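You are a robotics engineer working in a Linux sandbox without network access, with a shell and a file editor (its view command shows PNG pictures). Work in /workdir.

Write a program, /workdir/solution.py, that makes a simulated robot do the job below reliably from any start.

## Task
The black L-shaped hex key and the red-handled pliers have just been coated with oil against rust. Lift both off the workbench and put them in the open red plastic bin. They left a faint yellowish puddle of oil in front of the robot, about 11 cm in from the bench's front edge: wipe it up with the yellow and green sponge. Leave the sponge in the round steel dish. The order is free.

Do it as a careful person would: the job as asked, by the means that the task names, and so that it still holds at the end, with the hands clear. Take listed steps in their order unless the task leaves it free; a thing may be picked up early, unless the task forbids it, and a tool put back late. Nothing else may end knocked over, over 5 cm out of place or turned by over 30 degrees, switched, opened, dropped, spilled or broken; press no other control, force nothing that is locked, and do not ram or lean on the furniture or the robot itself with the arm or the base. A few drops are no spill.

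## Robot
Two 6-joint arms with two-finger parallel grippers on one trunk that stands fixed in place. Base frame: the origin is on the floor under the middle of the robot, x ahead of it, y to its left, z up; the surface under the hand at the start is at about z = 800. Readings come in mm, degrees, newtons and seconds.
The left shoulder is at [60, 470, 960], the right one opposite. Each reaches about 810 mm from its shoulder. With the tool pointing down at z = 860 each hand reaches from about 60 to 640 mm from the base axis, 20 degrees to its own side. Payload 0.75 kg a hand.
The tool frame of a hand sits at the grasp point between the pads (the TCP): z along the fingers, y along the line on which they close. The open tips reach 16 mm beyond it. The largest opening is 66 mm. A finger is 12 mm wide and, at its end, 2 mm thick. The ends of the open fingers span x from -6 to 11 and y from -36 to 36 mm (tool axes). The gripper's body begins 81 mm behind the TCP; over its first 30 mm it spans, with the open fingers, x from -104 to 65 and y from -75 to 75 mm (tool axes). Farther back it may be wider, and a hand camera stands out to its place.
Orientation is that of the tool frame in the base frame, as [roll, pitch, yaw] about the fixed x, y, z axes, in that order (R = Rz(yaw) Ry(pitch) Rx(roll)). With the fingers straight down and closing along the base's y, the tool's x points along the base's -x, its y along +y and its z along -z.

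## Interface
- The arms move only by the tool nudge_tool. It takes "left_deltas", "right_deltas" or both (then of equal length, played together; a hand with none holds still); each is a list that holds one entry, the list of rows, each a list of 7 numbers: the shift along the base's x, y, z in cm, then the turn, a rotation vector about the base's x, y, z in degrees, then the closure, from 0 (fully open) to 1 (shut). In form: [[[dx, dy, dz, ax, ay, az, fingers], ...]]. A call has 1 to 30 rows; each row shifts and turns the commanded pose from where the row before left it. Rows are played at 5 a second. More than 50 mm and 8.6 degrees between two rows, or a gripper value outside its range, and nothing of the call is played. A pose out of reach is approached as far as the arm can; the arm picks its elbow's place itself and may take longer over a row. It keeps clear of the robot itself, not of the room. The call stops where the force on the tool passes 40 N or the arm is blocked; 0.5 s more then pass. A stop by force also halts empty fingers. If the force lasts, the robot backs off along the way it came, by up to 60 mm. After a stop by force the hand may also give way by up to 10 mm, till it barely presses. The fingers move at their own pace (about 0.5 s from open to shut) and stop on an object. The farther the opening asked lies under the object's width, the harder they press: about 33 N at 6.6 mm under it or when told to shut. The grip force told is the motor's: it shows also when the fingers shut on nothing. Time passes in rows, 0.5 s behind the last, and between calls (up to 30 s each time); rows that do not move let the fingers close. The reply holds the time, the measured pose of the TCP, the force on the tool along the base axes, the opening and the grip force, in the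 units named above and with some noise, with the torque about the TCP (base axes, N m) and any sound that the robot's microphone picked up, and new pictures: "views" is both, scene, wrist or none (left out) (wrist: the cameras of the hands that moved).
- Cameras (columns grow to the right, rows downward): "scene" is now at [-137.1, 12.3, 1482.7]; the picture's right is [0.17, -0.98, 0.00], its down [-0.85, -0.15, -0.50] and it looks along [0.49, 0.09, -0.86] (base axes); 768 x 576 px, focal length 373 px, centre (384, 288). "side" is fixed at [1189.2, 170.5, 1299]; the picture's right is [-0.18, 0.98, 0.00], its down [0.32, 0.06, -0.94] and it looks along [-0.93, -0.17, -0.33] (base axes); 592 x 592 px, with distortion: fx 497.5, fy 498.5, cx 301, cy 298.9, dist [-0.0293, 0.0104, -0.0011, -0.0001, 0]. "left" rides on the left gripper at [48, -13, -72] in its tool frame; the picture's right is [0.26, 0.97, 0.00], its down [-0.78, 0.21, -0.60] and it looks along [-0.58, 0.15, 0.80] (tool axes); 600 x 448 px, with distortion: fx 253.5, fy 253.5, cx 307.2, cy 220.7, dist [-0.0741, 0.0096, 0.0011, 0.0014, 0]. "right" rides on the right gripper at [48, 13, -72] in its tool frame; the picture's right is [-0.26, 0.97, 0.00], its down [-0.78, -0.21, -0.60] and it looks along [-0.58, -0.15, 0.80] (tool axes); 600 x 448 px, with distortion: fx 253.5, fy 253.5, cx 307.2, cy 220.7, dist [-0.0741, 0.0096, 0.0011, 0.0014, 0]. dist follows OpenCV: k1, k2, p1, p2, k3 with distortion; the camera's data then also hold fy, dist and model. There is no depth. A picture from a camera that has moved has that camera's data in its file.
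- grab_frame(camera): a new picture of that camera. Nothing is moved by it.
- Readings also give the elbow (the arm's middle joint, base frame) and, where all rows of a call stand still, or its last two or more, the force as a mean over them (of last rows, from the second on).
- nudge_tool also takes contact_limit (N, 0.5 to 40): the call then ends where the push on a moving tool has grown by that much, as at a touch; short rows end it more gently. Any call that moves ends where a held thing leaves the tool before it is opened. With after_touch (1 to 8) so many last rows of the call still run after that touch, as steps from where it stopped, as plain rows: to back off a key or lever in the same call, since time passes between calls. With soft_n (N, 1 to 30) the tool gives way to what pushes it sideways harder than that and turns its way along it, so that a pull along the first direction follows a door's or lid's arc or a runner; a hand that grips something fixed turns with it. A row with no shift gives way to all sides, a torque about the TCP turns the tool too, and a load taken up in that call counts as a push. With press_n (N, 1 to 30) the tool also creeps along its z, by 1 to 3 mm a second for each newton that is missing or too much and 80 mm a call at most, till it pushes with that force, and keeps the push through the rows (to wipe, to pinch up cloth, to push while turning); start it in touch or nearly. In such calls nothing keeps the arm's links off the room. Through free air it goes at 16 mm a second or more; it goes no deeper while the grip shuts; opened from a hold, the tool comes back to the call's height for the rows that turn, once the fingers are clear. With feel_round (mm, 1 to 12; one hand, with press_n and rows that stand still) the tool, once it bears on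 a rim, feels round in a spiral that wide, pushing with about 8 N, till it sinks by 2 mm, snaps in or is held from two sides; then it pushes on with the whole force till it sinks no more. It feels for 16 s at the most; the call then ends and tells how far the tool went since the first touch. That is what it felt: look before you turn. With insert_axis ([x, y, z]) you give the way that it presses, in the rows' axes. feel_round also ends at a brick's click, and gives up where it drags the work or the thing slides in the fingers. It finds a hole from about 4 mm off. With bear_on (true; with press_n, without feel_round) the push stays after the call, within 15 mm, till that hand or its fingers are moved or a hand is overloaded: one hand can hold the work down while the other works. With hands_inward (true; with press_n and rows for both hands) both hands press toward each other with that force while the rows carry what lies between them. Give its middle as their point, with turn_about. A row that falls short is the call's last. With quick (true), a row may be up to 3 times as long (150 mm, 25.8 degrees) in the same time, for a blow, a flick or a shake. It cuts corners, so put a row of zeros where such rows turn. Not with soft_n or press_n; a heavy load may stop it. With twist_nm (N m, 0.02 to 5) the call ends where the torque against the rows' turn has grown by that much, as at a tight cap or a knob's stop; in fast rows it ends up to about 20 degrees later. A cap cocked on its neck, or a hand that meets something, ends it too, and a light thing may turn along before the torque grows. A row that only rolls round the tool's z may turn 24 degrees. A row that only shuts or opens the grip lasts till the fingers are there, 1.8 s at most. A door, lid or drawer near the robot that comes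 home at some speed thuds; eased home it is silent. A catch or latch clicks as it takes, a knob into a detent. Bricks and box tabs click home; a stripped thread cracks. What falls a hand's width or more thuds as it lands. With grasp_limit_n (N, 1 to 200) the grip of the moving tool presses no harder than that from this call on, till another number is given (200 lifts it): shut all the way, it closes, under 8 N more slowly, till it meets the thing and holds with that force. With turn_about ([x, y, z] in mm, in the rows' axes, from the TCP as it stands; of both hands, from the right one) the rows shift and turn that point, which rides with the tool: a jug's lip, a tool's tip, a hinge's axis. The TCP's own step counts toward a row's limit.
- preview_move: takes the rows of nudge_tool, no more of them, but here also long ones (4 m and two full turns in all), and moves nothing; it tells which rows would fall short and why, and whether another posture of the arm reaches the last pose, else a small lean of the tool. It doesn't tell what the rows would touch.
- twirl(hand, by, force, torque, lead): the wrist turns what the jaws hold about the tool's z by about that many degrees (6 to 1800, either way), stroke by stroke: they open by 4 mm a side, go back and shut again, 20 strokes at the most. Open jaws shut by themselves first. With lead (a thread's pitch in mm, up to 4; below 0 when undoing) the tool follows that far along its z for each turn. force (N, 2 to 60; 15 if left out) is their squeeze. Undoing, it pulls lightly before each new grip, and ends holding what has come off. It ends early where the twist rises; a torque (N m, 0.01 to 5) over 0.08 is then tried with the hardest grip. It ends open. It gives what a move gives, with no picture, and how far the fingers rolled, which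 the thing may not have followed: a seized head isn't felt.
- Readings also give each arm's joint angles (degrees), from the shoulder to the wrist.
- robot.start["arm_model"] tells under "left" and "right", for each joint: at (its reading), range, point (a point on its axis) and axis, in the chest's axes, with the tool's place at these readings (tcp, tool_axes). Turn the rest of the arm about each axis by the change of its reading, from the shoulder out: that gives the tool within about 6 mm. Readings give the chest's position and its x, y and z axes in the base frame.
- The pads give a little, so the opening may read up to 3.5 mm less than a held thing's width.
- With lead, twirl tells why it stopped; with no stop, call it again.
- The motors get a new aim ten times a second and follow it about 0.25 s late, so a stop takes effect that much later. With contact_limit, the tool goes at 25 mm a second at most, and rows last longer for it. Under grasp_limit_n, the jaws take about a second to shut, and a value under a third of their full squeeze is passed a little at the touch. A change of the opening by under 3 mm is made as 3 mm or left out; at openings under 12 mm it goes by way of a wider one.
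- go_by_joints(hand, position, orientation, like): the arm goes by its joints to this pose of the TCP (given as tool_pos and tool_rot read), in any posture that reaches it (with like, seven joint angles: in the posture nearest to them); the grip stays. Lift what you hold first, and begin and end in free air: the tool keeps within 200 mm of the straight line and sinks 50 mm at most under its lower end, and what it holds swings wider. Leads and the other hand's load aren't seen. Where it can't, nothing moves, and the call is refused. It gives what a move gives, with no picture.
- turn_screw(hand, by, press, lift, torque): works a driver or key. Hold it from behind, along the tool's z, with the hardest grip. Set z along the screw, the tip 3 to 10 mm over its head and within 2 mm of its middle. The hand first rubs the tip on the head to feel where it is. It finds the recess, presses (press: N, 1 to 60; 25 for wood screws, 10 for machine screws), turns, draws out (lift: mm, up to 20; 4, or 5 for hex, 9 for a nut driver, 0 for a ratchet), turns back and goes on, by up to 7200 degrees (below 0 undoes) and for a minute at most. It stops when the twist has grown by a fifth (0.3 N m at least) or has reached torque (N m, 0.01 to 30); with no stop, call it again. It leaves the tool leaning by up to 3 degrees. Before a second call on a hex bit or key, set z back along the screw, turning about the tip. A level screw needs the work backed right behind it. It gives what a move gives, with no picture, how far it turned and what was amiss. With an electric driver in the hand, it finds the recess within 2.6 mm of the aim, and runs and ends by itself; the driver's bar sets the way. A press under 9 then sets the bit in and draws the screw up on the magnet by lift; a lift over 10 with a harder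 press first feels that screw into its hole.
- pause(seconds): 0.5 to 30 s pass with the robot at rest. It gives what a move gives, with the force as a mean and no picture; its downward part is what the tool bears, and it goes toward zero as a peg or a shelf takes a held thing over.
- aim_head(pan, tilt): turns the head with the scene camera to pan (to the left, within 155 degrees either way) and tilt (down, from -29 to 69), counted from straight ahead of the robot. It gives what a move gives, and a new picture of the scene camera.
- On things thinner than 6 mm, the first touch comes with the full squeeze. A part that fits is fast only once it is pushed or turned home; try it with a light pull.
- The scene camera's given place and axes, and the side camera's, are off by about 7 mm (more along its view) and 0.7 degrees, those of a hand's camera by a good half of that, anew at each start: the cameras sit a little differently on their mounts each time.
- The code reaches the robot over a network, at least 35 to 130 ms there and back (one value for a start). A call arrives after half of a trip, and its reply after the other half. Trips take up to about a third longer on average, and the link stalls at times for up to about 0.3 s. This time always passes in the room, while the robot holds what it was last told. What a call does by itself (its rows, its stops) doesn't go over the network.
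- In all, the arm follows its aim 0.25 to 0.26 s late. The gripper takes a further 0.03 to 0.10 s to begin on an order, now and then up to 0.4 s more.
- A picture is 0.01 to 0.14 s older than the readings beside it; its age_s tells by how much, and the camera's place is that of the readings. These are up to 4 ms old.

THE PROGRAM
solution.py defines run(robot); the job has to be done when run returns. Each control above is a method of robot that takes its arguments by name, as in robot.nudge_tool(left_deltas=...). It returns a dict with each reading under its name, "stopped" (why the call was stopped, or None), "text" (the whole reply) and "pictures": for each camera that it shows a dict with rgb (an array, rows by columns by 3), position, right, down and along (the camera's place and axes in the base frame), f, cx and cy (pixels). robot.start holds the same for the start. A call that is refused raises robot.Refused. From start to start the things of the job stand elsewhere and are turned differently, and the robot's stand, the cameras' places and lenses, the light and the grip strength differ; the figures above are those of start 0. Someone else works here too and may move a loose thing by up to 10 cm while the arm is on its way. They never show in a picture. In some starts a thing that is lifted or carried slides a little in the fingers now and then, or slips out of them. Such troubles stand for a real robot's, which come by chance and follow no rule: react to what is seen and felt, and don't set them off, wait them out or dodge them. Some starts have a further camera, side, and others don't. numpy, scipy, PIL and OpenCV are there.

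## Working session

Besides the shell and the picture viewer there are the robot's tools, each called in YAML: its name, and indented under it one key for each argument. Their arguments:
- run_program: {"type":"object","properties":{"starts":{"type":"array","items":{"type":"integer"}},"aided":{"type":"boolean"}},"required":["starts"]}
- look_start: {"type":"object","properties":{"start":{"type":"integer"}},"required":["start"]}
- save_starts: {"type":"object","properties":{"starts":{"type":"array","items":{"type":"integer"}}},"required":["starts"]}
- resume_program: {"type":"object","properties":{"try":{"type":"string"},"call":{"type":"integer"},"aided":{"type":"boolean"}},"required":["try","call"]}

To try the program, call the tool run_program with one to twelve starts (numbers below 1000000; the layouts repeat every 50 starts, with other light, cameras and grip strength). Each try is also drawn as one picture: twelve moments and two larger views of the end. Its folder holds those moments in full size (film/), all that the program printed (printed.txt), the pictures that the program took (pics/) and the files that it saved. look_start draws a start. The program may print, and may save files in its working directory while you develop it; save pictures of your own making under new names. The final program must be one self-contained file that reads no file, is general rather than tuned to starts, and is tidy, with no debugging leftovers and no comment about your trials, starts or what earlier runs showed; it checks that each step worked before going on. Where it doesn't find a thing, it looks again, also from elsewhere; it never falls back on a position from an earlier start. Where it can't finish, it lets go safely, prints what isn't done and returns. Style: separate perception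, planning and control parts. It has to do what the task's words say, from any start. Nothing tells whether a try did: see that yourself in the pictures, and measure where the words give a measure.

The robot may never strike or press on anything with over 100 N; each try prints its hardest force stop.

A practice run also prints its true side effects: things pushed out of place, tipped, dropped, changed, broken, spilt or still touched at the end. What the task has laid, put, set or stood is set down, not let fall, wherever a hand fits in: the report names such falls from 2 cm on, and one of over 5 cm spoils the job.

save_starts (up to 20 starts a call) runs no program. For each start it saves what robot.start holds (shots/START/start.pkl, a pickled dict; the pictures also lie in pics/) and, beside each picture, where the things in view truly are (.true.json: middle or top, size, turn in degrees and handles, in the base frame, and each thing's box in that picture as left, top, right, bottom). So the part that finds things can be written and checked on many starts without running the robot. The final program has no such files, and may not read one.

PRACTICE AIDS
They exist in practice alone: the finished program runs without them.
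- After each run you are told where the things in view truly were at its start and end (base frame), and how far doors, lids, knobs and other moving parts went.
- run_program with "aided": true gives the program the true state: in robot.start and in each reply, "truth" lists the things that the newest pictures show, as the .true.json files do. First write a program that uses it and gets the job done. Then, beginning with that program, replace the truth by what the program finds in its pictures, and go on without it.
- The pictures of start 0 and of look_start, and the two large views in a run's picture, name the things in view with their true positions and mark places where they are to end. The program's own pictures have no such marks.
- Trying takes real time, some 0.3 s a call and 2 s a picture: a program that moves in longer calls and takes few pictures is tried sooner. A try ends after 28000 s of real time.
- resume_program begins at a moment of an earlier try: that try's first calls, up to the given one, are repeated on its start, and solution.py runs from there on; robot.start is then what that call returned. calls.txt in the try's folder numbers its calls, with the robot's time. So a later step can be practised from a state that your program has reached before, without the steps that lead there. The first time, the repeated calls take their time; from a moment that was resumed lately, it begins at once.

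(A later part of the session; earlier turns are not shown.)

View /workdir/view/m.png

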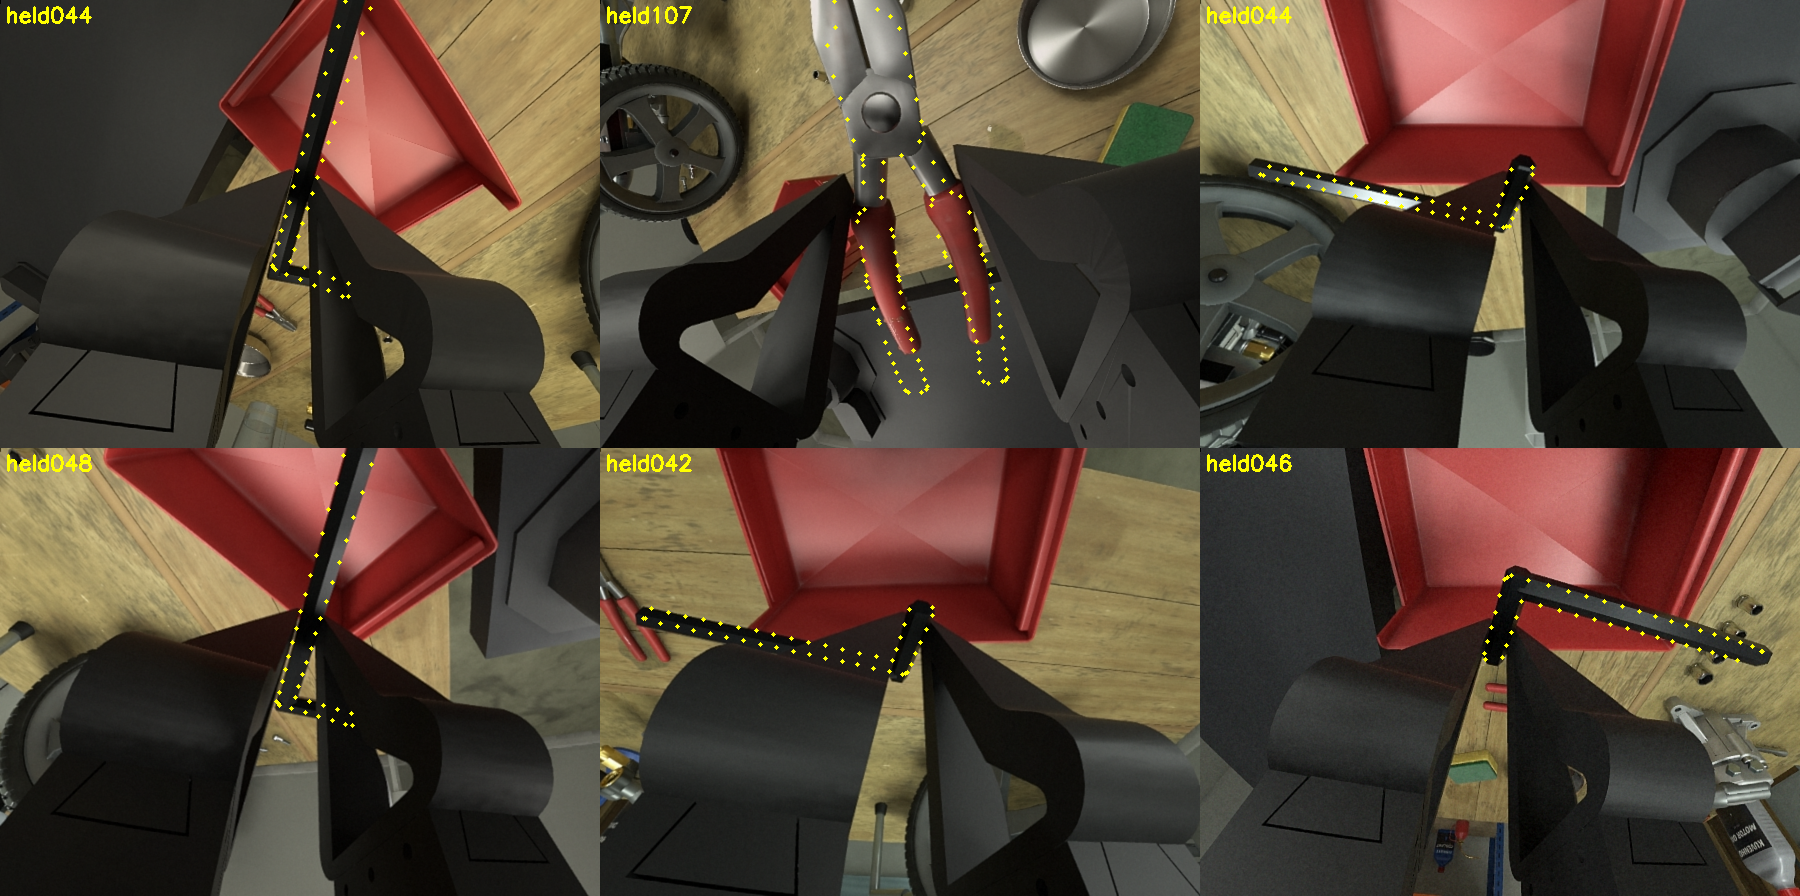

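```bash
cd /workdir && wc -l src/*.py && cat build.sh && ls runs | tail -40 && cat src/c_planning.py
```

```text
  375 src/a_models.py
  466 src/b_perception.py
  291 src/c_planning.py
  206 src/d_control.py
  401 src/e_job.py
    9 src/z_clean.py
   76 src/z_dev.py
   22 src/z_entry.py
   20 src/z_grip.py
   14 src/z_hang.py
   17 src/z_slip.py
   28 src/z_sponge.py
 1925 total
#!/bin/bash
# build.sh [extra files]: concatenates the parts into solution.py
cd /workdir
python3 - "$@" <<'P'
import sys
parts=['a_models','b_perception','c_planning','d_control','e_job']
s="\n\n\n".join(open(f'src/{p}.py').read().strip('\n') for p in parts)+"\n"
for f in sys.argv[1:]: s+=open(f'src/{f}.py').read()
open('solution.py','w').write(s)
compile(s,'solution.py','exec')
P
026_start8
027_start12
027_start2
027_start7
027_start8
028_start11
028_start13
028_start14
028_start15
028_start16
028_start55
029_start17
029_start18
029_start19
029_start20
029_start21
029_start22
030_start1
030_start23
030_start26
030_start27
030_start28
030_start29
031_start54
031_start58
031_start60
031_start67
031_start74
031_start75
032_start52
032_start53
032_start56
032_start57
032_start61
032_start62
033_start103
033_start153
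033_start59
033_start63
033_start66
# ======================================================================================
# Planning
# ======================================================================================

class Terrain:
    """The heights over the bench that a hand and its load have to clear."""

    def __init__(self, edge, clutter, things):
        self.edge, self.heights, self.wider = edge, clutter.copy(), {}
        for thing in things:
            low, high = (GROUND.index(thing.xy + way * thing.kind.radius).astype(int) for way in (-1, 1))
            window = tuple(slice(max(a, 0), b + 1) for a, b in zip(low, high))
            self.heights[window] += thing.heights(GROUND.points[window])

    def lowest(self, points, places, margin):
        """How low the fingertips can go at each place, with these points about them staying clear."""
        if margin not in self.wider:
            heights = cv2.dilate(self.heights, disc(margin / GROUND.step))
            self.wider[margin] = heights + (heights > 25) * np.float32(margin / 2)
        stride = (GROUND.shape[1], 1)
        cells = np.round(GROUND.index(places)).astype(int) @ stride
        cells = cells[:, None] + np.round(points[:, :2] / GROUND.step).astype(int) @ stride
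        return BENCH + (self.wider[margin].take(cells, mode="clip") - points[:, 2].astype(np.float32)).max(1)

    def from_edge(self, points, places):
        """How far in from the bench's front edge all the points lie, at each place."""
        return places[:, 0] + points[:, 0].min() - self.edge


@dataclass(frozen=True)
class Grip:
    """A way to hold a thing."""
    kind: Kind
    side: int
    hold: Hold
    turn: float
    lean: float        # about the line on which the fingers close
    roll: float
    opening: float

    def pose(self, thing):
        """The hand's pose that holds the thing so while it lies flat."""
        yaw = thing.yaw + self.turn
        corner = 5 * abs(np.sin(self.lean)) + self.opening / 2 * abs(np.sin(self.roll))
        height = thing.floor + max(self.hold.height, corner)
        return np.r_[thing.world(self.hold.point), BENCH + height, yaw, spin(yaw) @ (self.roll, self.lean)]

    def in_hand(self, local, height):
        """Points of the held thing in tool axes, measured from between the fingertips."""
        thing = Thing(self.kind, 0, 0, 0, self.side)
        pose = self.pose(thing)
        return (at_height(thing.world(local), height) - pose[:3]) @ orientation(pose)

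    @cached_property
    def load(self):
        return np.vstack([self.in_hand(self.kind.footprint, height) for height in (0, self.kind.height)])

    @cached_property
    def dangling(self):
        """About where the load's long end would hang if it swung between the fingers."""
        return corners((-30, 30), (-20, 20), (0.75 * np.abs(self.load[:, 0]).max(),))

    def points(self, arm, loaded):
        if not loaded:
            return hand_points(arm.sign, self.opening)
        return np.vstack([self.load, hand_points(arm.sign, self.hold.release)])

    def thing_at(self, pose):
        """Where the held thing lies if the hand lets go in this pose."""
        origin, ahead = self.in_hand([(0, 0), (1, 0)], 0) @ orientation(pose).T + pose[:3]
        return Thing(self.kind, *origin[:2], np.arctan2(*(ahead - origin)[1::-1]), self.side)


@dataclass(frozen=True)
class Plan:
    cost: float = np.inf
    pose: np.ndarray = None
    arm: Arm = None
    grip: Grip = None

    def __bool__(self):
        return bool(np.isfinite(self.cost))


def cheapest(plans):
    return min(plans, key=lambda plan: plan.cost, default=Plan())


def best_place(costs, pose, places, arm, grip):
    best = np.argmin(costs)
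    return Plan(costs[best], np.r_[places[best], pose[2:]], arm, grip)


def strain(arm, pose, places):
    """The cost of stretching the arm and rolling the wrist to take this pose at each place."""
    wrist = arm.wrist(at_height(places, pose[2] - BENCH), orientation(pose))
    stretch = np.linalg.norm(wrist, axis=1)
    roll = np.abs(wrap(pose[3] - np.arctan2(wrist[:, 1], wrist[:, 0])))
    cost = 4 * ramp(stretch, REACH - 60, REACH) ** 2 + 8 * ramp(stretch, EASY_REACH, REACH)
    cost += ramp(roll, 110 * DEG, WRIST_ROLL)
    return np.where((stretch <= REACH) & (stretch > 200) & (roll <= WRIST_ROLL), cost, np.inf)


def crowding(pose, places, points, terrain):
    """The cost of coming close to other things in this pose at each place."""
    cost, close, points = np.zeros(len(places)), np.arange(len(places)), points @ orientation(pose).T
    for margin, price in ((24, 0.5), (14, 1.5), (8, 4), (4, np.inf)):
        if len(close):
            close = close[terrain.lowest(points, places[close], margin) > pose[2] + 1.5]
            cost[close] += price
    return cost


def effort(arm, pose, places, points, terrain):
    cost = strain(arm, pose, places)
    reached = np.isfinite(cost)
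    cost[reached] += crowding(pose, places[reached], points, terrain)
    return cost


def skew(arm, pose, places):
    """The cost of a sponge that doesn't point at the shoulder: along that line the arm drags and swerves."""
    x, y = (places - arm.shoulder[:2]).T
    return 3 * np.sin(pose[3] - np.arctan2(y, x)) ** 2


def grips(thing):
    """The ways to hold a thing, each with the cost of its awkwardness; the easiest come first."""
    ways = []
    for hold in (hold for hold in thing.kind.holds if thing.spread <= hold.most_spread):
        rolls = [(0, 0)] + [(way * roll, cost) for roll, cost in hold.rolls for way in (-1, 1)]
        for (opening, narrow), (roll, uneven), half, lean in product(hold.openings, rolls, (0, np.pi), range(-40, 41, 8)):
            grip = Grip(thing.kind, thing.side, hold, hold.direction + half, lean * DEG, roll * DEG, opening)
            ways.append((hold.cost + narrow + uneven + (lean / 18) ** 2, grip))
    return sorted(ways, key=lambda way: way[0])


def plan_picks(arm, thing, terrain, count):
    """The best few ways, all unlike each other, for this arm to take the thing."""
    best = defaultdict(Plan)
    for cost, grip in grips(thing):
        manner = (grip.turn, grip.lean)
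        if cost < best[manner].cost:
            pose = grip.pose(thing)
            cost += effort(arm, pose, pose[None, :2], grip.points(arm, False), terrain)[0]
            best[manner] = cheapest([best[manner], Plan(cost, pose, arm, grip)])
    return sorted(filter(None, best.values()), key=lambda plan: plan.cost)[:count]


def plan_drop(arm, grip, box, terrain):
    """Where in the bin to let go of a tool: as low as the hand can get, and with one end on the floor."""
    places = box.world(Grid((0, 0), (48, 36), 6).points.reshape(-1, 2))
    hand, floor, plans = hand_points(arm.sign, grip.hold.release), BENCH + BIN_FLOOR, []
    hand = hand[hand[:, 2] > -160]
    for turn, lean, roll in product(range(0, 360, 15), (0, -10, 10, -20, 20), (0, -8, 8)):
        yaw = box.yaw + turn * DEG
        pose = np.r_[box.xy, BENCH + 70, yaw, spin(yaw) @ (roll * DEG, lean * DEG)]
        tool = orientation(pose)
        load, points = grip.load @ tool.T, hand @ tool.T
        cost = strain(arm, pose, places) + (lean / 20) ** 2 + (roll / 8) ** 2
        fit = np.isfinite(cost)
        fit[fit] = terrain.lowest(load, places[fit], 8) < BENCH + 70
        if fit.any():
            bare, loaded = (np.array([terrain.lowest(part, places[fit], margin) for margin in (4, 8, 14)])
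                            for part in (points, load))
            levels, low, high = np.maximum(bare, loaded), load[:, 2].min(), load[:, 2].max()
            falls = levels + (low + high - grip.kind.height) / 2 - floor
            gap = np.maximum(np.maximum(bare[1], levels[0]) + low - floor, 0) * ramp(falls[0], 8, 24)
            cost = cost[fit] + (0.15, 0.1, 0.05) @ np.clip(falls, 12, 90) + 0.3 * gap + 10 * ramp(falls[0], 34, 42)
            cost[falls[0] > 43] = np.inf
            plans.append(best_place(cost, at_level(pose, levels[0, cost.argmin()]), places[fit], arm, grip))
    return cheapest(plans)


def plan_rest(arm, grip, terrain, near, receiver=None):
    """A free place on the bench to set a thing down, where the receiving arm can take it well."""
    shifts = Grid((380, 0), (160, 400), 20).points.reshape(-1, 2)
    takers = [(cost, way) for cost, way in grips(Thing(grip.kind, 0, 0, 0, grip.side))
              if cost < 2 and receiver]
    plans = []
    for yaw in np.arange(0, 2 * np.pi, 15 * DEG):
        thing = Thing(grip.kind, 0, 0, yaw, grip.side)
        pose = grip.pose(thing)
        places = shifts + pose[:2]
        cost = effort(arm, pose, places, grip.points(arm, True), terrain) + np.linalg.norm(places - near, axis=1) / 300
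        cost += skew(arm, pose, places) * (grip.kind == SPONGE)
        inset = terrain.from_edge(grip.load @ orientation(pose).T, places)
        cost += np.where(inset > 5, 2 * ramp(inset, 40, 5), np.inf)
        fit = np.isfinite(cost)
        if fit.any() and receiver:
            cost[fit] += np.min([extra + effort(receiver, way.pose(thing), shifts[fit] + way.pose(thing)[:2],
                                                way.points(receiver, False), terrain) for extra, way in takers], axis=0)
        plans.append(best_place(cost, pose, places, arm, grip))
    return cheapest(plans)


def plan_delivery(arm, grip, box, terrain, near):
    """Into the bin or, if this arm can't do that well, to where the other arm can take over."""
    drop = plan_drop(arm, grip, box, terrain)
    if box.y * arm.sign > 0:
        return drop
    relay = plan_rest(arm, grip, terrain, near, arm.other)
    return cheapest([drop, replace(relay, cost=relay.cost + 18)])


def plan_stowing(tool, box, terrain):
    """The way to take a tool that gets it into the bin best."""
    return cheapest(replace(pick, cost=pick.cost + plan_delivery(arm, pick.grip, box, terrain, tool.xy).cost)
                    for arm in (LEFT, RIGHT) for pick in plan_picks(arm, tool, terrain, 9))


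def plan_dish(arm, grip, dish, terrain):
    plans, points = [], hand_points(arm.sign, grip.hold.release)
    for yaw in np.arange(0, 2 * np.pi, 15 * DEG):
        pose = grip.pose(Thing(grip.kind, dish.x, dish.y, yaw, floor=DISH_FLOOR))
        place = pose[None, :2]
        plans.append(best_place(effort(arm, pose, place, points, terrain) + skew(arm, pose, place), pose, place, arm, grip))
    return cheapest(plans)


def longest_run(allowed):
    """The indices of the longest unbroken stretch of allowed places."""
    runs = np.split(np.arange(len(allowed)), np.flatnonzero(np.diff(allowed)) + 1)
    return max((run[allowed[run]] for run in runs), key=len)


def plan_wipe(arm, grip, oil, terrain):
    """Broadside strokes to and fro over the oily points; the plan's pose is the row of their ends."""
    plans, step, sinking = [], 8.0, 6.0
    points = np.vstack([grip.load, hand_points(arm.sign, grip.hold.widths[1]) + (0, 0, sinking)])
    for yaw in np.arange(0, 2 * np.pi, 15 * DEG):
        sponge = Thing(grip.kind, *oil.mean(0), yaw)
        pose, local = grip.pose(sponge), sponge.local(oil)
        (left, near), (right, far) = local.min(0), local.max(0)
        inset = min(25, (right - left) / 2)
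        lanes = []
        for lane in sorted(span(left + inset, right - inset, 40), key=abs):
            stops = np.array([(lane, y) for y in span(near - 20, far + 20, step)])
            places = sponge.world(stops + grip.hold.point)
            costs = strain(arm, pose, places) + skew(arm, pose, places)
            costs[terrain.from_edge(grip.load @ orientation(pose).T, places) < -10] = np.inf
            lanes.append((stops, places, costs, crowding(pose, places, points, terrain)))
        for most_crowded in (0, 0.5, 2):
            ends, cost, rubbed = [], 0.0, np.zeros(len(oil))
            for stops, places, costs, crowded in lanes:
                run = longest_run(np.isfinite(costs) & (crowded <= most_crowded))
                if len(run) > 3:
                    ends.append([np.r_[places[i], pose[2:]] for i in (run[0], run[-1])])
                    cost += costs[run].mean()
                    rubbed += step * (grip.kind.outline(local[:, None] - stops[run]) < -5).sum(1)
            if ends:
                cost = cost / len(ends) + 2 * most_crowded + 60 * (1 - ramp(rubbed, 0, 30).mean())
                plans.append(Plan(cost, np.array(ends), arm, grip))
    return cheapest(plans)


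def plan_sponging(sponge, oil, dish, terrain):
    """The way to take the sponge that serves best for the wiping, if any is due, and for the dish."""
    plans = []
    for arm in (LEFT, RIGHT):
        for pick in plan_picks(arm, sponge, terrain, 18):
            cost = pick.cost + plan_dish(arm, pick.grip, dish, terrain).cost
            if oil is not None and np.isfinite(cost):
                cost += plan_wipe(arm, pick.grip, oil, terrain).cost
            plans.append(replace(pick, cost=cost))
    return cheapest(plans)


def search_spots(box):
    """Places to look at from close by: in the bin, behind it, and then all over the bench."""
    by_bin = [box.xy, box.xy * (1 + 170 / np.linalg.norm(box.xy))] if box else []
    return by_bin + list(np.array([(500, 100), (480, -130), (330, -100), (500, -380), (300, -380), (330, 520)], float))


def plan_viewpoint(spot):
    """The nearer arm, and a pose from which its camera looks down on the spot."""
    arm = LEFT if spot[1] > 0 else RIGHT
    outward = (spot - arm.shoulder[:2]) / np.linalg.norm(spot - arm.shoulder[:2])
    return arm, np.r_[spot - 50 * outward, BENCH + 190, np.arctan2(outward[1], outward[0]), 0, 0]


def plan_route(arm, start, goal, points, terrain, least):
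    """Up, across at a level that clears everything on the way, and to over the goal."""
    start, goal = arm.unwound(start), arm.unwound(goal)
    count = int(max(np.linalg.norm(goal[:2] - start[:2]) / 25, np.abs(goal[3:] - start[3:]).max() / (10 * DEG))) + 2
    line, level = np.linspace(start, goal, count), least
    for _ in range(2):
        route = [arm.within_reach(at_level(pose, level)) for pose in line]
        level = max(least, 22 + max(terrain.lowest(points @ orientation(p).T, p[None, :2], 24)[0] for p in route))
    levels = np.maximum(level, np.linspace(start[2], level, count))
    return [arm.within_reach(at_level(pose, z)) for pose, z in zip(line, levels)]
```

```bash
cd /workdir && cat src/a_models.py
```

```text
"""Put the oiled hex key and pliers in the bin, wipe up the oil, leave the sponge in the dish.

Lengths are in mm and angles in radians. The working frame is the base frame as the head
camera sees it: every hand picture is registered to the wood grain in the head's picture,
which tells where the hand really is.

Parts: models (shapes), perception, planning, control, and the job itself.
"""
from collections import defaultdict
from contextlib import suppress
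from dataclasses import dataclass, replace
from functools import cached_property, lru_cache
from itertools import product

import cv2
import numpy as np
from scipy.ndimage import binary_fill_holes, map_coordinates
from scipy.optimize import least_squares, minimize
from scipy.spatial import ConvexHull
from scipy.spatial.transform import Rotation

DEG = np.pi / 180


# ======================================================================================
# Models: the bench, the things and the hand
# ======================================================================================

BENCH = 800.0
PLATFORM_EDGE, PLATFORM_HEIGHT = 175.0, 40.0            # what the arms are mounted on
ZONE_MIDDLE, ZONE_HALF = (450.0, 0.0), (250.0, 560.0)   # where things are looked for


def spin(angle):
    c, s = np.cos(angle), np.sin(angle)
    return np.array([[c, -s], [s, c]])


def wrap(angle):
    return (angle + np.pi) % (2 * np.pi) - np.pi


def turned(rotvec):
    return Rotation.from_rotvec(rotvec).as_matrix()


def span(low, high, step):
    return np.linspace(low, high, int(np.ceil(abs(high - low) / step)) + 1)


def corners(xs, ys, zs):
    return np.array(list(product(xs, ys, zs)), float)


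def at_height(xy, height):
    return np.concatenate([xy, np.full(xy.shape[:-1] + (1,), BENCH + height)], -1)


def ramp(value, zero, one):
    return np.clip((value - zero) / (one - zero), 0, 1)


def to_strokes(points, strokes):
    """Signed distance from 2-D points to round-ended strokes (start, end, radius)."""
    distances = []
    for start, end, radius in strokes:
        way = np.subtract(end, start)
        along = np.clip((points - start) @ way / (way @ way), 0, 1)
        distances.append(np.linalg.norm(points - start - along[..., None] * way, axis=-1) - radius)
    return np.min(distances, axis=0)


def to_rectangle(points, half, rounding=0.0):
    out = np.abs(points) - np.array(half) + rounding
    return np.linalg.norm(np.maximum(out, 0), axis=-1) + np.minimum(out.max(-1), 0) - rounding


def both_sides(strokes):
    return strokes + [((a[0], -a[1]), (b[0], -b[1]), r) for a, b, r in strokes]


PLIERS_GRIPS = both_sides([((-98, 20.5), (-68, 21), 6.3), ((-68, 21), (-40, 19.5), 6.3),
                           ((-40, 19.5), (-7, 14.5), 6.8)])
PLIERS_STEEL = both_sides([((0, 13), (18, 7), 3.5), ((24, 4), (52, 4), 8), ((52, 3), (68, 0), 5)])
PLIERS_HINGE, PLIERS_SPREAD = 31.0, 25 * DEG
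KEY_ARMS = [((0, 0), (106, 0), 4.2), ((0, 0), (0, 33), 4.2)]
DISH_RADIUS, DISH_FLOOR_RADIUS = 75.0, 61.0
BIN_HALF, BIN_WALL, BIN_HEIGHT, BIN_LIP, BIN_LIP_HALF = (117.5, 74.5), 4.0, 125.0, 68.0, 62.0
BIN_FLOOR, DISH_FLOOR = 4.0, 14.0
MAX_OPENING, FULL_FORCE = 66.0, 200.0


def spread_out(points, angle):
    """Points of the pliers with the two halves turned apart about the hinge by the angle."""
    if not angle:
        return points
    x, y = points[..., 0] - PLIERS_HINGE, points[..., 1]
    bearing = np.maximum(np.arctan2(np.abs(y), np.abs(x)) + angle / 2, 0)
    ways = np.stack([np.sign(x) * np.cos(bearing), np.sign(y) * np.sin(bearing)], -1)
    return ways * np.hypot(x, y)[..., None] + (PLIERS_HINGE, 0)


def bin_faces():
    """The bin's floor and walls as quadrilaterals; its low end is at +x."""
    (a, b), top, lip, gap = np.array(BIN_HALF) - 1, BIN_HEIGHT, BIN_LIP, BIN_LIP_HALF
    c, d = a - 3, b - 2
    faces = [[(-c, -d, 0), (c, -d, 0), (c, d, 0), (-c, d, 0)],
             [(-c, -d, 0), (-c, d, 0), (-a, b, top), (-a, -b, top)],
             [(c, -d, 0), (c, d, 0), (a, b, lip), (a, -b, lip)]]
    for s in (-1, 1):
        faces += [[(-c, s * d, 0), (c, s * d, 0), (a, s * b, top), (-a, s * b, top)],
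                  [(a, s * gap, lip), (a, s * b, lip), (a, s * b, top), (a, s * gap, top)]]
    return np.array(faces, float)


@dataclass(frozen=True)
class Hold:
    """A part by which a thing may be held, in the thing's frame."""
    point: tuple
    cost: float
    openings: tuple            # of the fingers on the way in, each with its cost
    widths: tuple              # between which the fingers should come to rest
    release: float             # opening that lets it go
    rolls: tuple = ()          # degrees by which one finger may stand higher than the other, each with its cost
    direction: float = 0.0
    force: float = FULL_FORCE
    give: float = 4.0          # by which the width may change while the thing sits well
    height: float = 0.0        # of the fingertips over the thing's underside
    most_spread: float = np.inf


@dataclass(frozen=True)
class Mark:
    """The flat, coloured part by which a thing is recognised."""
    colour: str
    outline: object            # signed distance to it
    height: float
    rim: float = 6.0           # width of the band round it that must not have the colour
    hollow: float = np.inf     # deeper than this inside, it may be covered


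@dataclass(frozen=True, eq=False)
class Kind:
    """A kind of thing in one posture, in its own frame. All postures of a kind count as equal."""
    name: str
    outline: object            # signed distance to its footprint
    height: float
    radius: float
    least_match: float
    mark: Mark = None
    blocks: tuple = ()         # coloured convex parts, for what is recognised by its silhouette
    holds: tuple = ()
    symmetry: float = 2 * np.pi
    handed: bool = False
    hinged: bool = False

    def __eq__(self, other):
        return isinstance(other, Kind) and self.name == other.name

    def __hash__(self):
        return hash(self.name)

    @cached_property
    def footprint(self):
        """Points along the edge of the footprint."""
        axis = span(-self.radius, self.radius, 1.0)
        points = np.stack(np.meshgrid(axis, axis), -1).reshape(-1, 2)
        edge = points[np.abs(self.outline(points)) < 0.6]
        return edge[np.unique(np.round(edge / 7), axis=0, return_index=True)[1]]


def slab(half_length, across, upward, rounding):
    """A block with rounded upright edges, from its extents."""
    middles = corners((rounding - half_length, half_length - rounding), np.add(across, (rounding, -rounding)), upward)
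    arc = rounding * np.array([(np.cos(a), np.sin(a), 0) for a in np.arange(12) * 30 * DEG])
    points = (middles[:, None] + arc).reshape(-1, 3)
    return points[ConvexHull(points).vertices]


def sponge_posture(half_width, height, green, yellow, hold, symmetry):
    """The sponge lying one way; green and yellow are the extents of its layers across and upward."""
    rounding = half_width / 4.5
    blocks = (("green", slab(45.7, *green, rounding)), ("yellow", slab(45.7, *yellow, rounding)))
    holds = tuple(replace(hold, point=(x, 0), cost=abs(x) / 12) for x in (0, -12, 12))
    return Kind("sponge", lambda p: to_rectangle(p, (45, half_width), 6), height, 55, 0.4,
                blocks=blocks, holds=holds, symmetry=symmetry)


KEY_HOLD = Hold((0, 22), 6, ((38, 0), (24, 1.5)), (5, 13), 22, ((8, 1), (16, 4), (24, 10)), direction=np.pi / 2)
KEY_HOLDS = (KEY_HOLD, *(replace(KEY_HOLD, point=(x, 0), cost=cost, direction=0)
                         for x, cost in ((42, 0), (28, 0.6), (58, 0.6), (75, 2.5), (90, 5))))
PLIERS_HOLDS = (Hold((-27, 0), 0, ((66, 0),), (42, 56), 61, ((4, 4),), most_spread=5 * DEG),    # where they balance
                Hold((-14, 0), 4, ((66, 0),), (38, 53), 58, ((4, 4),), most_spread=9 * DEG),
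                Hold((10, 0), 9, ((66, 0), (50, 2)), (20, 48), 54, ((4, 4),)))
FLAT_HOLD = Hold((0, 0), 0, ((66, 0),), (45, 60), 66, force=7, give=19, height=9)   # squeezed hard, it rolls over
EDGE_HOLD = Hold((0, 0), 0, ((54, 0),), (12, 34), 60, force=7, give=10, height=20)

KEY = Kind("hex key", lambda p: to_strokes(p, KEY_ARMS), 9, 112, 0.48,
           Mark("thin dark", lambda p: to_strokes(p, KEY_ARMS), 4.5), holds=KEY_HOLDS, handed=True)
PLIERS = Kind("pliers", lambda p: to_strokes(p, PLIERS_GRIPS + PLIERS_STEEL), 17, 112, 0.3,
              Mark("red", lambda p: to_strokes(p, PLIERS_GRIPS), 8), holds=PLIERS_HOLDS, hinged=True)
PLIERS_ON_RED = replace(PLIERS, least_match=0.45, mark=Mark("steel", lambda p: to_strokes(p, PLIERS_STEEL), 8))
SPONGE = sponge_posture(30, 32, ((-31, 31), (24, 32)), ((-31, 31), (0, 24)), FLAT_HOLD, np.pi)
SPONGE_OVERTURNED = sponge_posture(30, 32, ((-31, 31), (0, 8)), ((-31, 31), (8, 32)), FLAT_HOLD, np.pi)
SPONGE_ON_EDGE = sponge_posture(16, 60, ((8, 16), (0, 60)), ((-16, 8), (0, 60)), EDGE_HOLD, 2 * np.pi)
SPONGE_POSTURES = (SPONGE, SPONGE_OVERTURNED, SPONGE_ON_EDGE)
DISH = Kind("dish", lambda p: np.linalg.norm(p, axis=-1) - DISH_RADIUS, 42, 76, 0.5,
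            Mark("steel", lambda p: np.linalg.norm(p, axis=-1) - DISH_RADIUS + 1, 42, rim=10, hollow=20), symmetry=0)
BIN = Kind("bin", lambda p: to_rectangle(p, BIN_HALF), BIN_HEIGHT, 140, 0.5,
           blocks=tuple(("within red", face) for face in bin_faces()), symmetry=np.pi)


@dataclass(frozen=True)
class Thing:
    """A thing where it was seen; side is -1 for the hex key lying on its other face."""
    kind: Kind
    x: float
    y: float
    yaw: float
    side: int = 1
    floor: float = 0.0       # height of what it lies on
    spread: float = 0.0      # how far the pliers are open
    match: float = 1.0       # how well its visible part fits, up to 1
    visible: float = 1.0     # share of it that was in view

    @property
    def xy(self):
        return np.array([self.x, self.y])

    @property
    def top(self):
        return BENCH + self.floor + self.kind.height

    def world(self, local):
        return spread_out(np.asarray(local, float) * [1, self.side], self.spread) @ spin(self.yaw).T + self.xy

    def local(self, points):
        return spread_out((np.asarray(points)[..., :2] - self.xy) @ spin(self.yaw), -self.spread) * [1, self.side]

    def distance(self, points):
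        return self.kind.outline(self.local(points))

    def solids(self):
        """The thing as convex point sets."""
        if self.kind.blocks:
            return [np.c_[self.world(part[:, :2]), BENCH + self.floor + part[:, 2]] for _, part in self.kind.blocks]
        edge = self.world(self.kind.footprint)
        return [np.vstack([at_height(edge, self.floor + height) for height in (0, self.kind.height)])]

    def heights(self, points):
        """How high the thing stands over the bench at these points; both ends of the bin count as high."""
        depth = -self.distance(points)
        if self.kind is BIN:
            return (depth > 0) * np.maximum(BIN_FLOOR, BIN_HEIGHT * ramp(depth, 2 * BIN_WALL, BIN_WALL))
        if self.kind is DISH:
            return (depth > 0) * np.maximum(DISH_FLOOR, DISH.height * ramp(depth, DISH_RADIUS - DISH_FLOOR_RADIUS, 4))
        return (depth > 0) * self.kind.height

    def shift_from(self, other):
        """The farthest that any part of the thing lies from where it does in other."""
        turn = self.kind.symmetry
        angle = abs((self.yaw - other.yaw + turn / 2) % turn - turn / 2) if turn else 0.0
        angle += abs(self.spread - other.spread) / 2
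        flipped = 60.0 * (self.side != other.side or self.kind is not other.kind)
        return np.linalg.norm(self.xy - other.xy) + angle * self.kind.radius + flipped


TIP = np.array([4.0, 0.0, 16.0])   # between the fingertips, in the tool frame
WRIST = 199.7                      # from the wrist joint to the TCP
TOOL_DOWN = np.diag([-1.0, 1.0, -1.0])
# Cross-sections of a finger: z, least x, greatest x, thickness.
FINGER = [(16, -1, 9, 2), (-10, -10, 16, 11), (-35, -19, 23, 23), (-52, -25, 30, 27), (-77, -19, 22, 27)]
# Outline of the left hand's open fingertips as its camera sees them; the right is its mirror image.
TIP_OUTLINE = np.array([[(11.5, -43.0, 0.6), (9.2, -33.3, 16), (-0.6, -33.2, 16), (-2.0, -33, -21.7)],
                        [(11.5, 44.5, -5.9), (8.4, 33.0, 16), (-0.9, 32.7, 16), (-5.1, 33, -2.5)]])


def finger_parts(opening):
    parts = []
    for s in (-1, 1):
        rings = [corners((x0, x1), (s * opening / 2, s * (opening / 2 + t)), (z,)) for z, x0, x1, t in FINGER]
        parts += [np.vstack(pair) for pair in zip(rings, rings[1:])]
    return parts


def body_parts(sign):
    """Rail, plate, motor, the two camera housings and the wrist, as convex point sets."""
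    return [corners((-18, 18), (-76, 76), (-100, -77)),
            np.vstack([corners((-32, 32), (-30, 30), (-101, -97)), corners((-18, 18), (-76, 76), (-101,))]),
            corners((-64, 20), (-16, 16), (-135, -114)),
            corners((20, 65), (-27 * sign, -2 * sign), (-96, -71)),
            np.vstack([corners((x,), (-23, 23), (z,))
                       for x, z in ((-107, -96), (-119, -122), (-75, -141), (-62, -116))]),
            corners((-34, 34), (-34, 34), (-235, -140))]


def skin(part, step=8.0):
    """Points all over the surface of a convex part."""
    points = []
    for a, b, c in part[ConvexHull(part).simplices]:
        n = int(max(np.linalg.norm(a - b), np.linalg.norm(b - c), np.linalg.norm(c - a)) / step * 2) + 1
        points += [a + (b - a) * i / n + (c - a) * j / n for i in range(n + 1) for j in range(n + 1 - i)]
    points = np.vstack([part, points])
    keep = np.unique(np.round(points / step), axis=0, return_index=True)[1]
    return np.vstack([part, points[keep]])


@lru_cache(None)
def hand_points(sign, opening):
    """Points on the side of the hand that faces the bench, measured from between the tips."""
    points = [skin(part) for part in finger_parts(opening)]
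    for part in body_parts(sign):
        surface = skin(part)
        points += [part, surface[surface[:, 2] > part[:, 2].max() - 26]]
    points = np.vstack(points) - TIP
    return points[np.unique(np.round(points / 5), axis=0, return_index=True)[1]]


def orientation(pose):
    """A pose is x, y, z of the point between the fingertips, the yaw, and the lean about x and y."""
    return turned([pose[4], pose[5], 0]) @ turned([0, 0, pose[3]]) @ TOOL_DOWN


def as_pose(tip, tool):
    lean = np.cross([0, 0, 1], -tool[:, 2]) / np.sinc(np.arccos(np.clip(-tool[2, 2], -1, 1)) / np.pi)
    upright = turned(-lean) @ tool @ TOOL_DOWN
    return np.r_[tip, np.arctan2(upright[1, 0], upright[0, 0]), lean[:2]]


def at_level(pose, z):
    return np.r_[pose[:2], z, pose[3:]]


REACH, EASY_REACH = 585.0, 565.0   # shoulder to wrist; in a straighter arm, friction reads as a collision
WRIST_ROLL = 160 * DEG             # yaw either way from straight out


@dataclass(frozen=True)
class Arm:
    name: str
    sign: int

    @property
    def shoulder(self):
        return np.array([60.0, 470.0 * self.sign, 960.0])

    @property
    def other(self):
        return RIGHT if self is LEFT else LEFT

    @property
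    def parking(self):
        return np.array([265.0, 380.0 * self.sign, BENCH + 280, -25 * DEG * self.sign, 0, 0])

    def wrist(self, tips, tool):
        """The wrist joint as seen from the shoulder."""
        return tips - tool @ (TIP + (0, 0, WRIST)) - self.shoulder

    def unwound(self, pose):
        """The pose with its yaw counted the way that the wrist can roll."""
        x, y, _ = self.wrist(pose[:3], orientation(pose))
        outward = np.arctan2(y, x)
        return np.r_[pose[:3], outward + wrap(pose[3] - outward), pose[4:]]

    def within_reach(self, pose):
        """The pose, leaning as far as it must to be reached."""
        pose, reach = np.array(pose), np.interp(pose[2] - BENCH, (40, 120), (REACH, EASY_REACH))
        for _ in range(8):
            wrist = self.wrist(pose[:3], orientation(pose))
            excess = np.clip(np.linalg.norm(wrist) - reach, 0, 25)
            pose[4:] += excess / WRIST * np.array([wrist[1], -wrist[0]]) / np.linalg.norm(wrist[:2])
        return pose


LEFT, RIGHT = Arm("left", 1), Arm("right", -1)
```

```bash
cd /workdir && cat src/e_job.py
```

```text
# ======================================================================================
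# The job
# ======================================================================================

class Worker:
    """Keeps track of the bench, and takes, carries and sets down things with the two hands."""

    def __init__(self, robot):
        self.link = Link(robot)
        self.hands = {arm: Hand(self.link, arm) for arm in (LEFT, RIGHT)}
        self.things = {}        # what is known to stand on the bench
        self.in_bin = set()
        self.ruled_out = []     # what the head camera took for a thing and a close look didn't
        self.reference = None
        self.edge, self.clutter = PLATFORM_EDGE, np.zeros(GROUND.shape, np.float32)

    # ---- looking ---------------------------------------------------------------------

    def holder(self, kind):
        return next((hand for hand in self.hands.values() if hand.grip and hand.grip.kind == kind), None)

    def terrain(self, without=None):
        return Terrain(self.edge, self.clutter, [thing for kind, thing in self.things.items() if kind != without])

    def head_view(self):
        view = View(self.link.head_picture())
        for hand in self.hands.values():
            view.hide(hand.solids(), 8)
        return view

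    def resting(self, view, thing):
        """The sponge lies higher in the dish than on the bench, which shifts it in a picture."""
        if thing.kind != SPONGE or DISH not in self.things:
            return thing
        floor = DISH_FLOOR * (self.things[DISH].distance(thing.xy) < -25)
        return thing if floor == thing.floor else refine(view, replace(thing, floor=floor))

    def survey(self):
        """Looks over the bench with the head camera; True if anything has moved."""
        view, before = self.head_view(), dict(self.things)
        for kind in (BIN, SPONGE, DISH, PLIERS, KEY):
            if kind in self.in_bin or self.holder(kind):
                continue
            known = self.things.pop(kind, None)
            thing = follow_up(view, kind, known)
            if thing and (thing is known or not any(
                    other.kind == kind and thing.shift_from(other) < 25 for other in self.ruled_out)):
                self.things[kind] = self.resting(view, thing)
                view.hide(self.things[kind].solids() if kind in (BIN, SPONGE) else [], 1)
        if DISH not in self.things and SPONGE in self.things and sponge_in_dish(before):
            x, y = before[DISH].xy + self.things[SPONGE].xy - before[SPONGE].xy    # the sponge masks its shine
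            self.things[DISH] = replace(before[DISH], x=x, y=y)
        return self.things != before

    def map_bench(self):
        """Takes the head picture that all later ones are compared with."""
        self.park_all()
        for pan, tilt in ((0, 50), (20, 55), (-20, 55), (0, 45)):
            self.link.call("aim_head", pan=pan, tilt=tilt)
            self.things.clear()
            self.survey()
            if BIN in self.things:
                break
        reference = self.head_view()
        for thing in self.things.values():
            reference.hide(thing.solids(), 3)
        self.edge = front_edge(reference)
        self.clutter, self.reference = map_clutter(reference, self.edge), reference

    def look(self, hand, into_bin=False):
        view = hand.look(self.reference)
        if BIN in self.things and not into_bin:
            view.hide(self.things[BIN].solids(), 4)
        return view

    def look_closely(self, hand, kind, tolerance):
        """Takes the thing's place from the hand's camera."""
        view = self.look(hand)
        known = self.things.pop(kind)
        thing = track(view, known, known.xy, 120)
        if not thing:
            self.ruled_out.append(known)
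            raise Setback(f"a close look didn't show the {kind.name}")
        self.things[kind] = thing = self.resting(view, thing)
        if thing.shift_from(known) > tolerance:
            raise Setback(f"a close look showed the {kind.name} elsewhere")
        return thing

    def look_into_bin(self, hand, kind):
        if shows_in_bin(self.look(hand, into_bin=True), kind, self.things[BIN]):
            self.in_bin.add(kind)

    def hand_over(self, spot):
        """Brings a hand's camera over the spot."""
        arm, pose = plan_viewpoint(spot)
        hand = self.hands[arm]
        if not hand.grip:
            hand.opening = MAX_OPENING
        self.travel(hand, pose, pose[2])
        return hand

    def step_back(self):
        self.park_all()
        self.survey()

    def search(self, kind):
        """Looks for a thing with the head, then with the hands' cameras from place to place."""
        self.step_back()
        for spot in search_spots(self.things.get(BIN)):
            if kind in self.things or kind in self.in_bin or kind is BIN:
                break
            hand = self.hand_over(spot)
            if kind in (KEY, PLIERS) and BIN in self.things and self.things[BIN].distance(spot) < 0:
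                self.look_into_bin(hand, kind)
                continue
            view = self.look(hand)
            if thing := find(view, kind, spot, 180):
                self.things[kind] = self.resting(view, thing)
        if kind not in self.things and kind not in self.in_bin:
            self.ruled_out.clear()
            raise Impasse(f"the {kind.name} can't be found")

    def locate(self, kind):
        if kind not in self.things:
            self.search(kind)
        return self.things.get(kind)

    def inspect_oil(self):
        self.step_back()
        return oil_film([self.head_view() for _ in range(2)], self.things.values())

    def inspect_oil_closely(self, spot):
        film = oil_film([self.look(self.hand_over(spot))], self.things.values())
        return film * (np.linalg.norm(OIL.points - spot, axis=-1) < 130)

    # ---- moving ----------------------------------------------------------------------

    def park(self, hand):
        """Out of the other arm's way and out of the head camera's."""
        spot = hand.arm.parking
        if np.linalg.norm(hand.pose[:3] - spot[:3]) > 50:
            route = plan_route(hand.arm, hand.pose, spot, hand.points, self.terrain(), BENCH + 170)
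            hand.lift(route[0][2])
            hand.move([at_level(pose, z) for pose, z in zip(route, np.linspace(route[0][2], spot[2], len(route)))][1:], 40)

    def park_all(self):
        for hand in self.hands.values():
            self.park(hand)

    def travel(self, hand, goal, least):
        """Goes to over the goal, no lower than the level least."""
        self.park(self.hands[hand.arm.other])
        route = plan_route(hand.arm, hand.pose, goal, hand.points, self.terrain(), least)
        hand.lift(route[0][2])
        hand.move(route[1:], 25 if hand.grip else 35)

    def hover(self, hand, goal, height):
        """Goes to over the goal and makes sure that nothing has moved meanwhile."""
        self.travel(hand, goal, goal[2] + height)
        if self.survey():
            raise Setback("something on the bench has moved")

    def close_in(self, plan):
        """Brings the open fingers to just over the thing, looking at it on the way; returns where it lies."""
        hand, grip, kind = self.hands[plan.arm], plan.grip, plan.grip.kind
        hand.opening = MAX_OPENING
        self.hover(hand, grip.pose(self.things[kind]), 100)
        thing = self.look_closely(hand, kind, 14)
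        hand.opening = grip.opening
        for height in (45, 16):
            hand.descend(grip.pose(thing), thing.top + height, 8)
            thing = self.look_closely(hand, kind, 10)
        return thing

    def take(self, plan):
        hand, grip, thing = self.hands[plan.arm], plan.grip, self.close_in(plan)
        goal = grip.pose(thing)
        if thing.kind == SPONGE and thing.kind is not SPONGE_ON_EDGE:
            self.straddle(hand, goal, thing.top)
        else:
            hand.descend(goal, thing.top + 5, 6, 1.5)
            hand.descend(goal, goal[2] - 3, 8)
        if abs(grip.roll) > 6 * DEG:    # the lower finger rises as it closes
            hand.open(grip.hold.widths[1] + 2)
            hand.sink(goal, goal[2] - 8)
        if not hand.take_hold(grip):
            self.let_go(hand, grip)
            raise Setback(f"the fingers missed the {thing.kind.name}")
        del self.things[thing.kind]
        hand.lift(goal[2] + 20)

    def straddle(self, hand, goal, top):
        """The sponge all but fills the open fingers, so they go in a little way and centre it first."""
        goal = goal + np.r_[orientation(goal)[:, 1] * hand.aside, 0, 0, 0]
        hand.descend(goal, top + 5, 6, 1.2)
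        hand.descend(goal, top - 7, 8)
        hand.open(MAX_OPENING - 8)
        hand.open(MAX_OPENING)
        for level in (hand.pose[2], goal[2]):
            hand.sink(hand.pose, level)
            if side := denting_finger(self.look(hand), hand.pose):
                hand.aside = np.clip(hand.aside + 1.3 * side, -4, 4)
                self.leave_sponge(hand)
                raise Setback("a finger landed on the sponge")

    def rise_freely(self, hand, floor):
        """Lifts the open hand in two steps; False as soon as the sponge shows to come along."""
        for height in (58, 85):
            hand.lift(BENCH + floor + height)
            if sponge_hangs(self.look(hand), hand.pose, floor):
                return False
        return True

    def leave_sponge(self, hand):
        """Takes the open hand off the sponge. If that is caught in it, it is pressed down and let go anew."""
        spot = hand.pose
        floor = DISH_FLOOR * (DISH in self.things and self.things[DISH].distance(spot) < 0)
        for _ in range(6):
            if self.rise_freely(hand, floor):
                return
            hand.sink(spot, BENCH + floor + 2)
            hand.shut(FLAT_HOLD.force)
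            hand.open_rising(MAX_OPENING)

    def let_go(self, hand, grip):
        if grip.kind == SPONGE:
            hand.open_rising(grip.hold.release)
            self.leave_sponge(hand)
        else:
            hand.open(grip.hold.release)

    def lower_load(self, hand, goal):
        """Brings the load to just over the goal."""
        self.hover(hand, goal, 45)
        self.look(hand)
        hand.descend(goal, goal[2] + 28, 8, 3)
        if self.survey():
            raise Setback("something on the bench has moved")

    def set_down(self, plan):
        """Lowers the load as far as it goes and lets go; returns where it should lie."""
        hand = self.hands[plan.arm]
        self.lower_load(hand, plan.pose)
        beyond = 0 if plan.grip.kind == SPONGE else 12
        hand.descend(plan.pose, plan.pose[2] - beyond, beyond + 14)
        thing = plan.grip.thing_at(hand.pose)
        self.let_go(hand, plan.grip)
        return thing

    def put_aside(self, hand):
        """Sets the load down on a free place nearby, to be taken anew."""
        kind = hand.grip.kind
        plan = plan_rest(hand.arm, hand.grip, self.terrain(), hand.pose[:2])
        self.things[kind] = self.set_down(need(plan, f"there is no place for the {kind.name}"))

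    def wipe(self, plan):
        hand, first = self.hands[plan.arm], plan.pose[0, 0]
        self.lower_load(hand, first)
        hand.descend(first, first[2] - 2, 14)
        stops = 0
        for start, end in [*plan.pose] * 3:
            for goal in (start, end, start):
                if stops < 6:
                    stops += hand.rub(goal)

    def withdraw(self):
        """Sets down whatever is still held and takes both hands clear."""
        for hand in self.hands.values():
            for _ in range(3):
                with suppress(Setback):
                    if hand.grip:
                        self.put_aside(hand)
                    self.park(hand)


def need(plan, complaint):
    if not plan:
        raise Impasse(complaint)
    return plan


def sponge_in_dish(things):
    return SPONGE in things and DISH in things and np.linalg.norm(things[SPONGE].xy - things[DISH].xy) < 28


class Job:
    def __init__(self, robot):
        self.worker = Worker(robot)
        self.drippers = []      # the tools where they first lay
        self.puddle, self.strength = None, 0.0
        self.oil = None         # points that are still to be wiped
        self.wiped = False

    def persist(self, done, step, *arguments):
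        """Repeats a step, each time from what is known by then, till it is done or hopeless."""
        patience = 24
        while not done() and patience > 0:
            patience -= 1
            try:
                step(*arguments)
            except Setback as setback:
                print(f"Looking again: {setback}.")
                if isinstance(setback, Impasse):
                    patience -= 8
                    with suppress(Setback):
                        self.worker.step_back()
        return done()

    # ---- the tools -------------------------------------------------------------------

    def stow(self, kind):
        worker = self.worker
        box, hand = worker.locate(BIN), worker.holder(kind)
        if not hand:
            if worker.locate(kind):
                plan = plan_stowing(worker.things[kind], box, worker.terrain(kind))
                worker.take(need(plan, f"the {kind.name} can't be reached"))
            return
        plan = hand.firm and plan_delivery(hand.arm, hand.grip, box, worker.terrain(), hand.pose[:2])
        if not plan:
            worker.put_aside(hand)
        elif box.distance(plan.pose) > 0:
            worker.things[kind] = worker.set_down(plan)
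        else:
            worker.set_down(plan)
            hand.lift(BENCH + 160)
            worker.look_into_bin(hand, kind)
            if kind not in worker.in_bin:
                worker.look_into_bin(worker.hand_over(box.xy), kind)

    # ---- the oil and the sponge ------------------------------------------------------

    def find_oil(self):
        """Looks for the puddle with the head, then from close by."""
        expected = np.array([self.worker.edge + OIL_INSET, 0.0])
        puddle, strength = find_puddle(self.worker.inspect_oil(), expected, self.drippers)
        for spot in [thing.xy for thing in self.drippers] + [expected]:
            if strength < FAINTEST_OIL:
                closer = find_puddle(self.worker.inspect_oil_closely(spot), expected, self.drippers)
                puddle, strength = closer if closer[1] > 2 * FAINTEST_OIL else (puddle, strength)
        self.puddle, self.strength, self.oil = puddle, strength, OIL.points[widened(puddle, 8)]

    def check_oil(self):
        rest = oil_left(self.worker.inspect_oil(), self.puddle, self.strength)
        self.wiped = self.strength > FAINTEST_OIL and not rest.any()
        self.oil = OIL.points[widened(rest, 15)] if rest.any() else None

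    def use_sponge(self):
        worker = self.worker
        dish, hand = worker.locate(DISH), worker.holder(SPONGE)
        if not hand:
            plan = plan_sponging(worker.locate(SPONGE), self.oil, dish, worker.terrain(SPONGE))
            worker.take(need(plan, "the sponge can't be taken and used"))
        elif not hand.firm:
            worker.put_aside(hand)
        elif self.oil is not None:
            worker.wipe(need(plan_wipe(hand.arm, hand.grip, self.oil, worker.terrain()), "the oil can't be reached"))
            self.oil = None
        else:
            plan = need(plan_dish(hand.arm, hand.grip, dish, worker.terrain()), "the dish can't be reached")
            worker.things[SPONGE] = replace(worker.set_down(plan), floor=DISH_FLOOR)
            worker.look_closely(hand, SPONGE, np.inf)

    def sponge_done(self):
        return self.oil is None and sponge_in_dish(self.worker.things)

    def clean(self):
        """Wipes the puddle and puts the sponge in the dish, and again while any oil shows."""
        self.persist(lambda: self.puddle is not None, self.find_oil)
        for _ in range(4):
            if self.sponge_done() or not self.persist(self.sponge_done, self.use_sponge):
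                break
            with suppress(Setback):
                self.check_oil()
        self.oil = None
        self.persist(self.sponge_done, self.use_sponge)

    def carry_out(self):
        worker = self.worker
        if self.persist(lambda: worker.reference is not None, worker.map_bench):
            self.drippers = [worker.things[kind] for kind in (PLIERS, KEY) if kind in worker.things]
            for kind in (KEY, PLIERS, KEY):
                if not self.persist(lambda: kind in worker.in_bin, self.stow, kind):
                    worker.withdraw()
            self.clean()

    def undone(self):
        left = [f"the {kind.name} in the bin" for kind in (KEY, PLIERS) if kind not in self.worker.in_bin]
        left += ["the oil wiped up"] * (not self.wiped)
        return left + ["the sponge in the dish"] * (not sponge_in_dish(self.worker.things))


def run(robot):
    job = Job(robot)
    for stage in (job.carry_out, job.worker.withdraw):
        try:
            stage()
        except (ArithmeticError, AttributeError, LookupError, TypeError, ValueError, cv2.error) as fault:
            print(f"Stopped by a fault: {fault!r}.")
    undone = job.undone()
    print("Not done: " + ", ".join(undone) + "." if undone else "Done.")
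```

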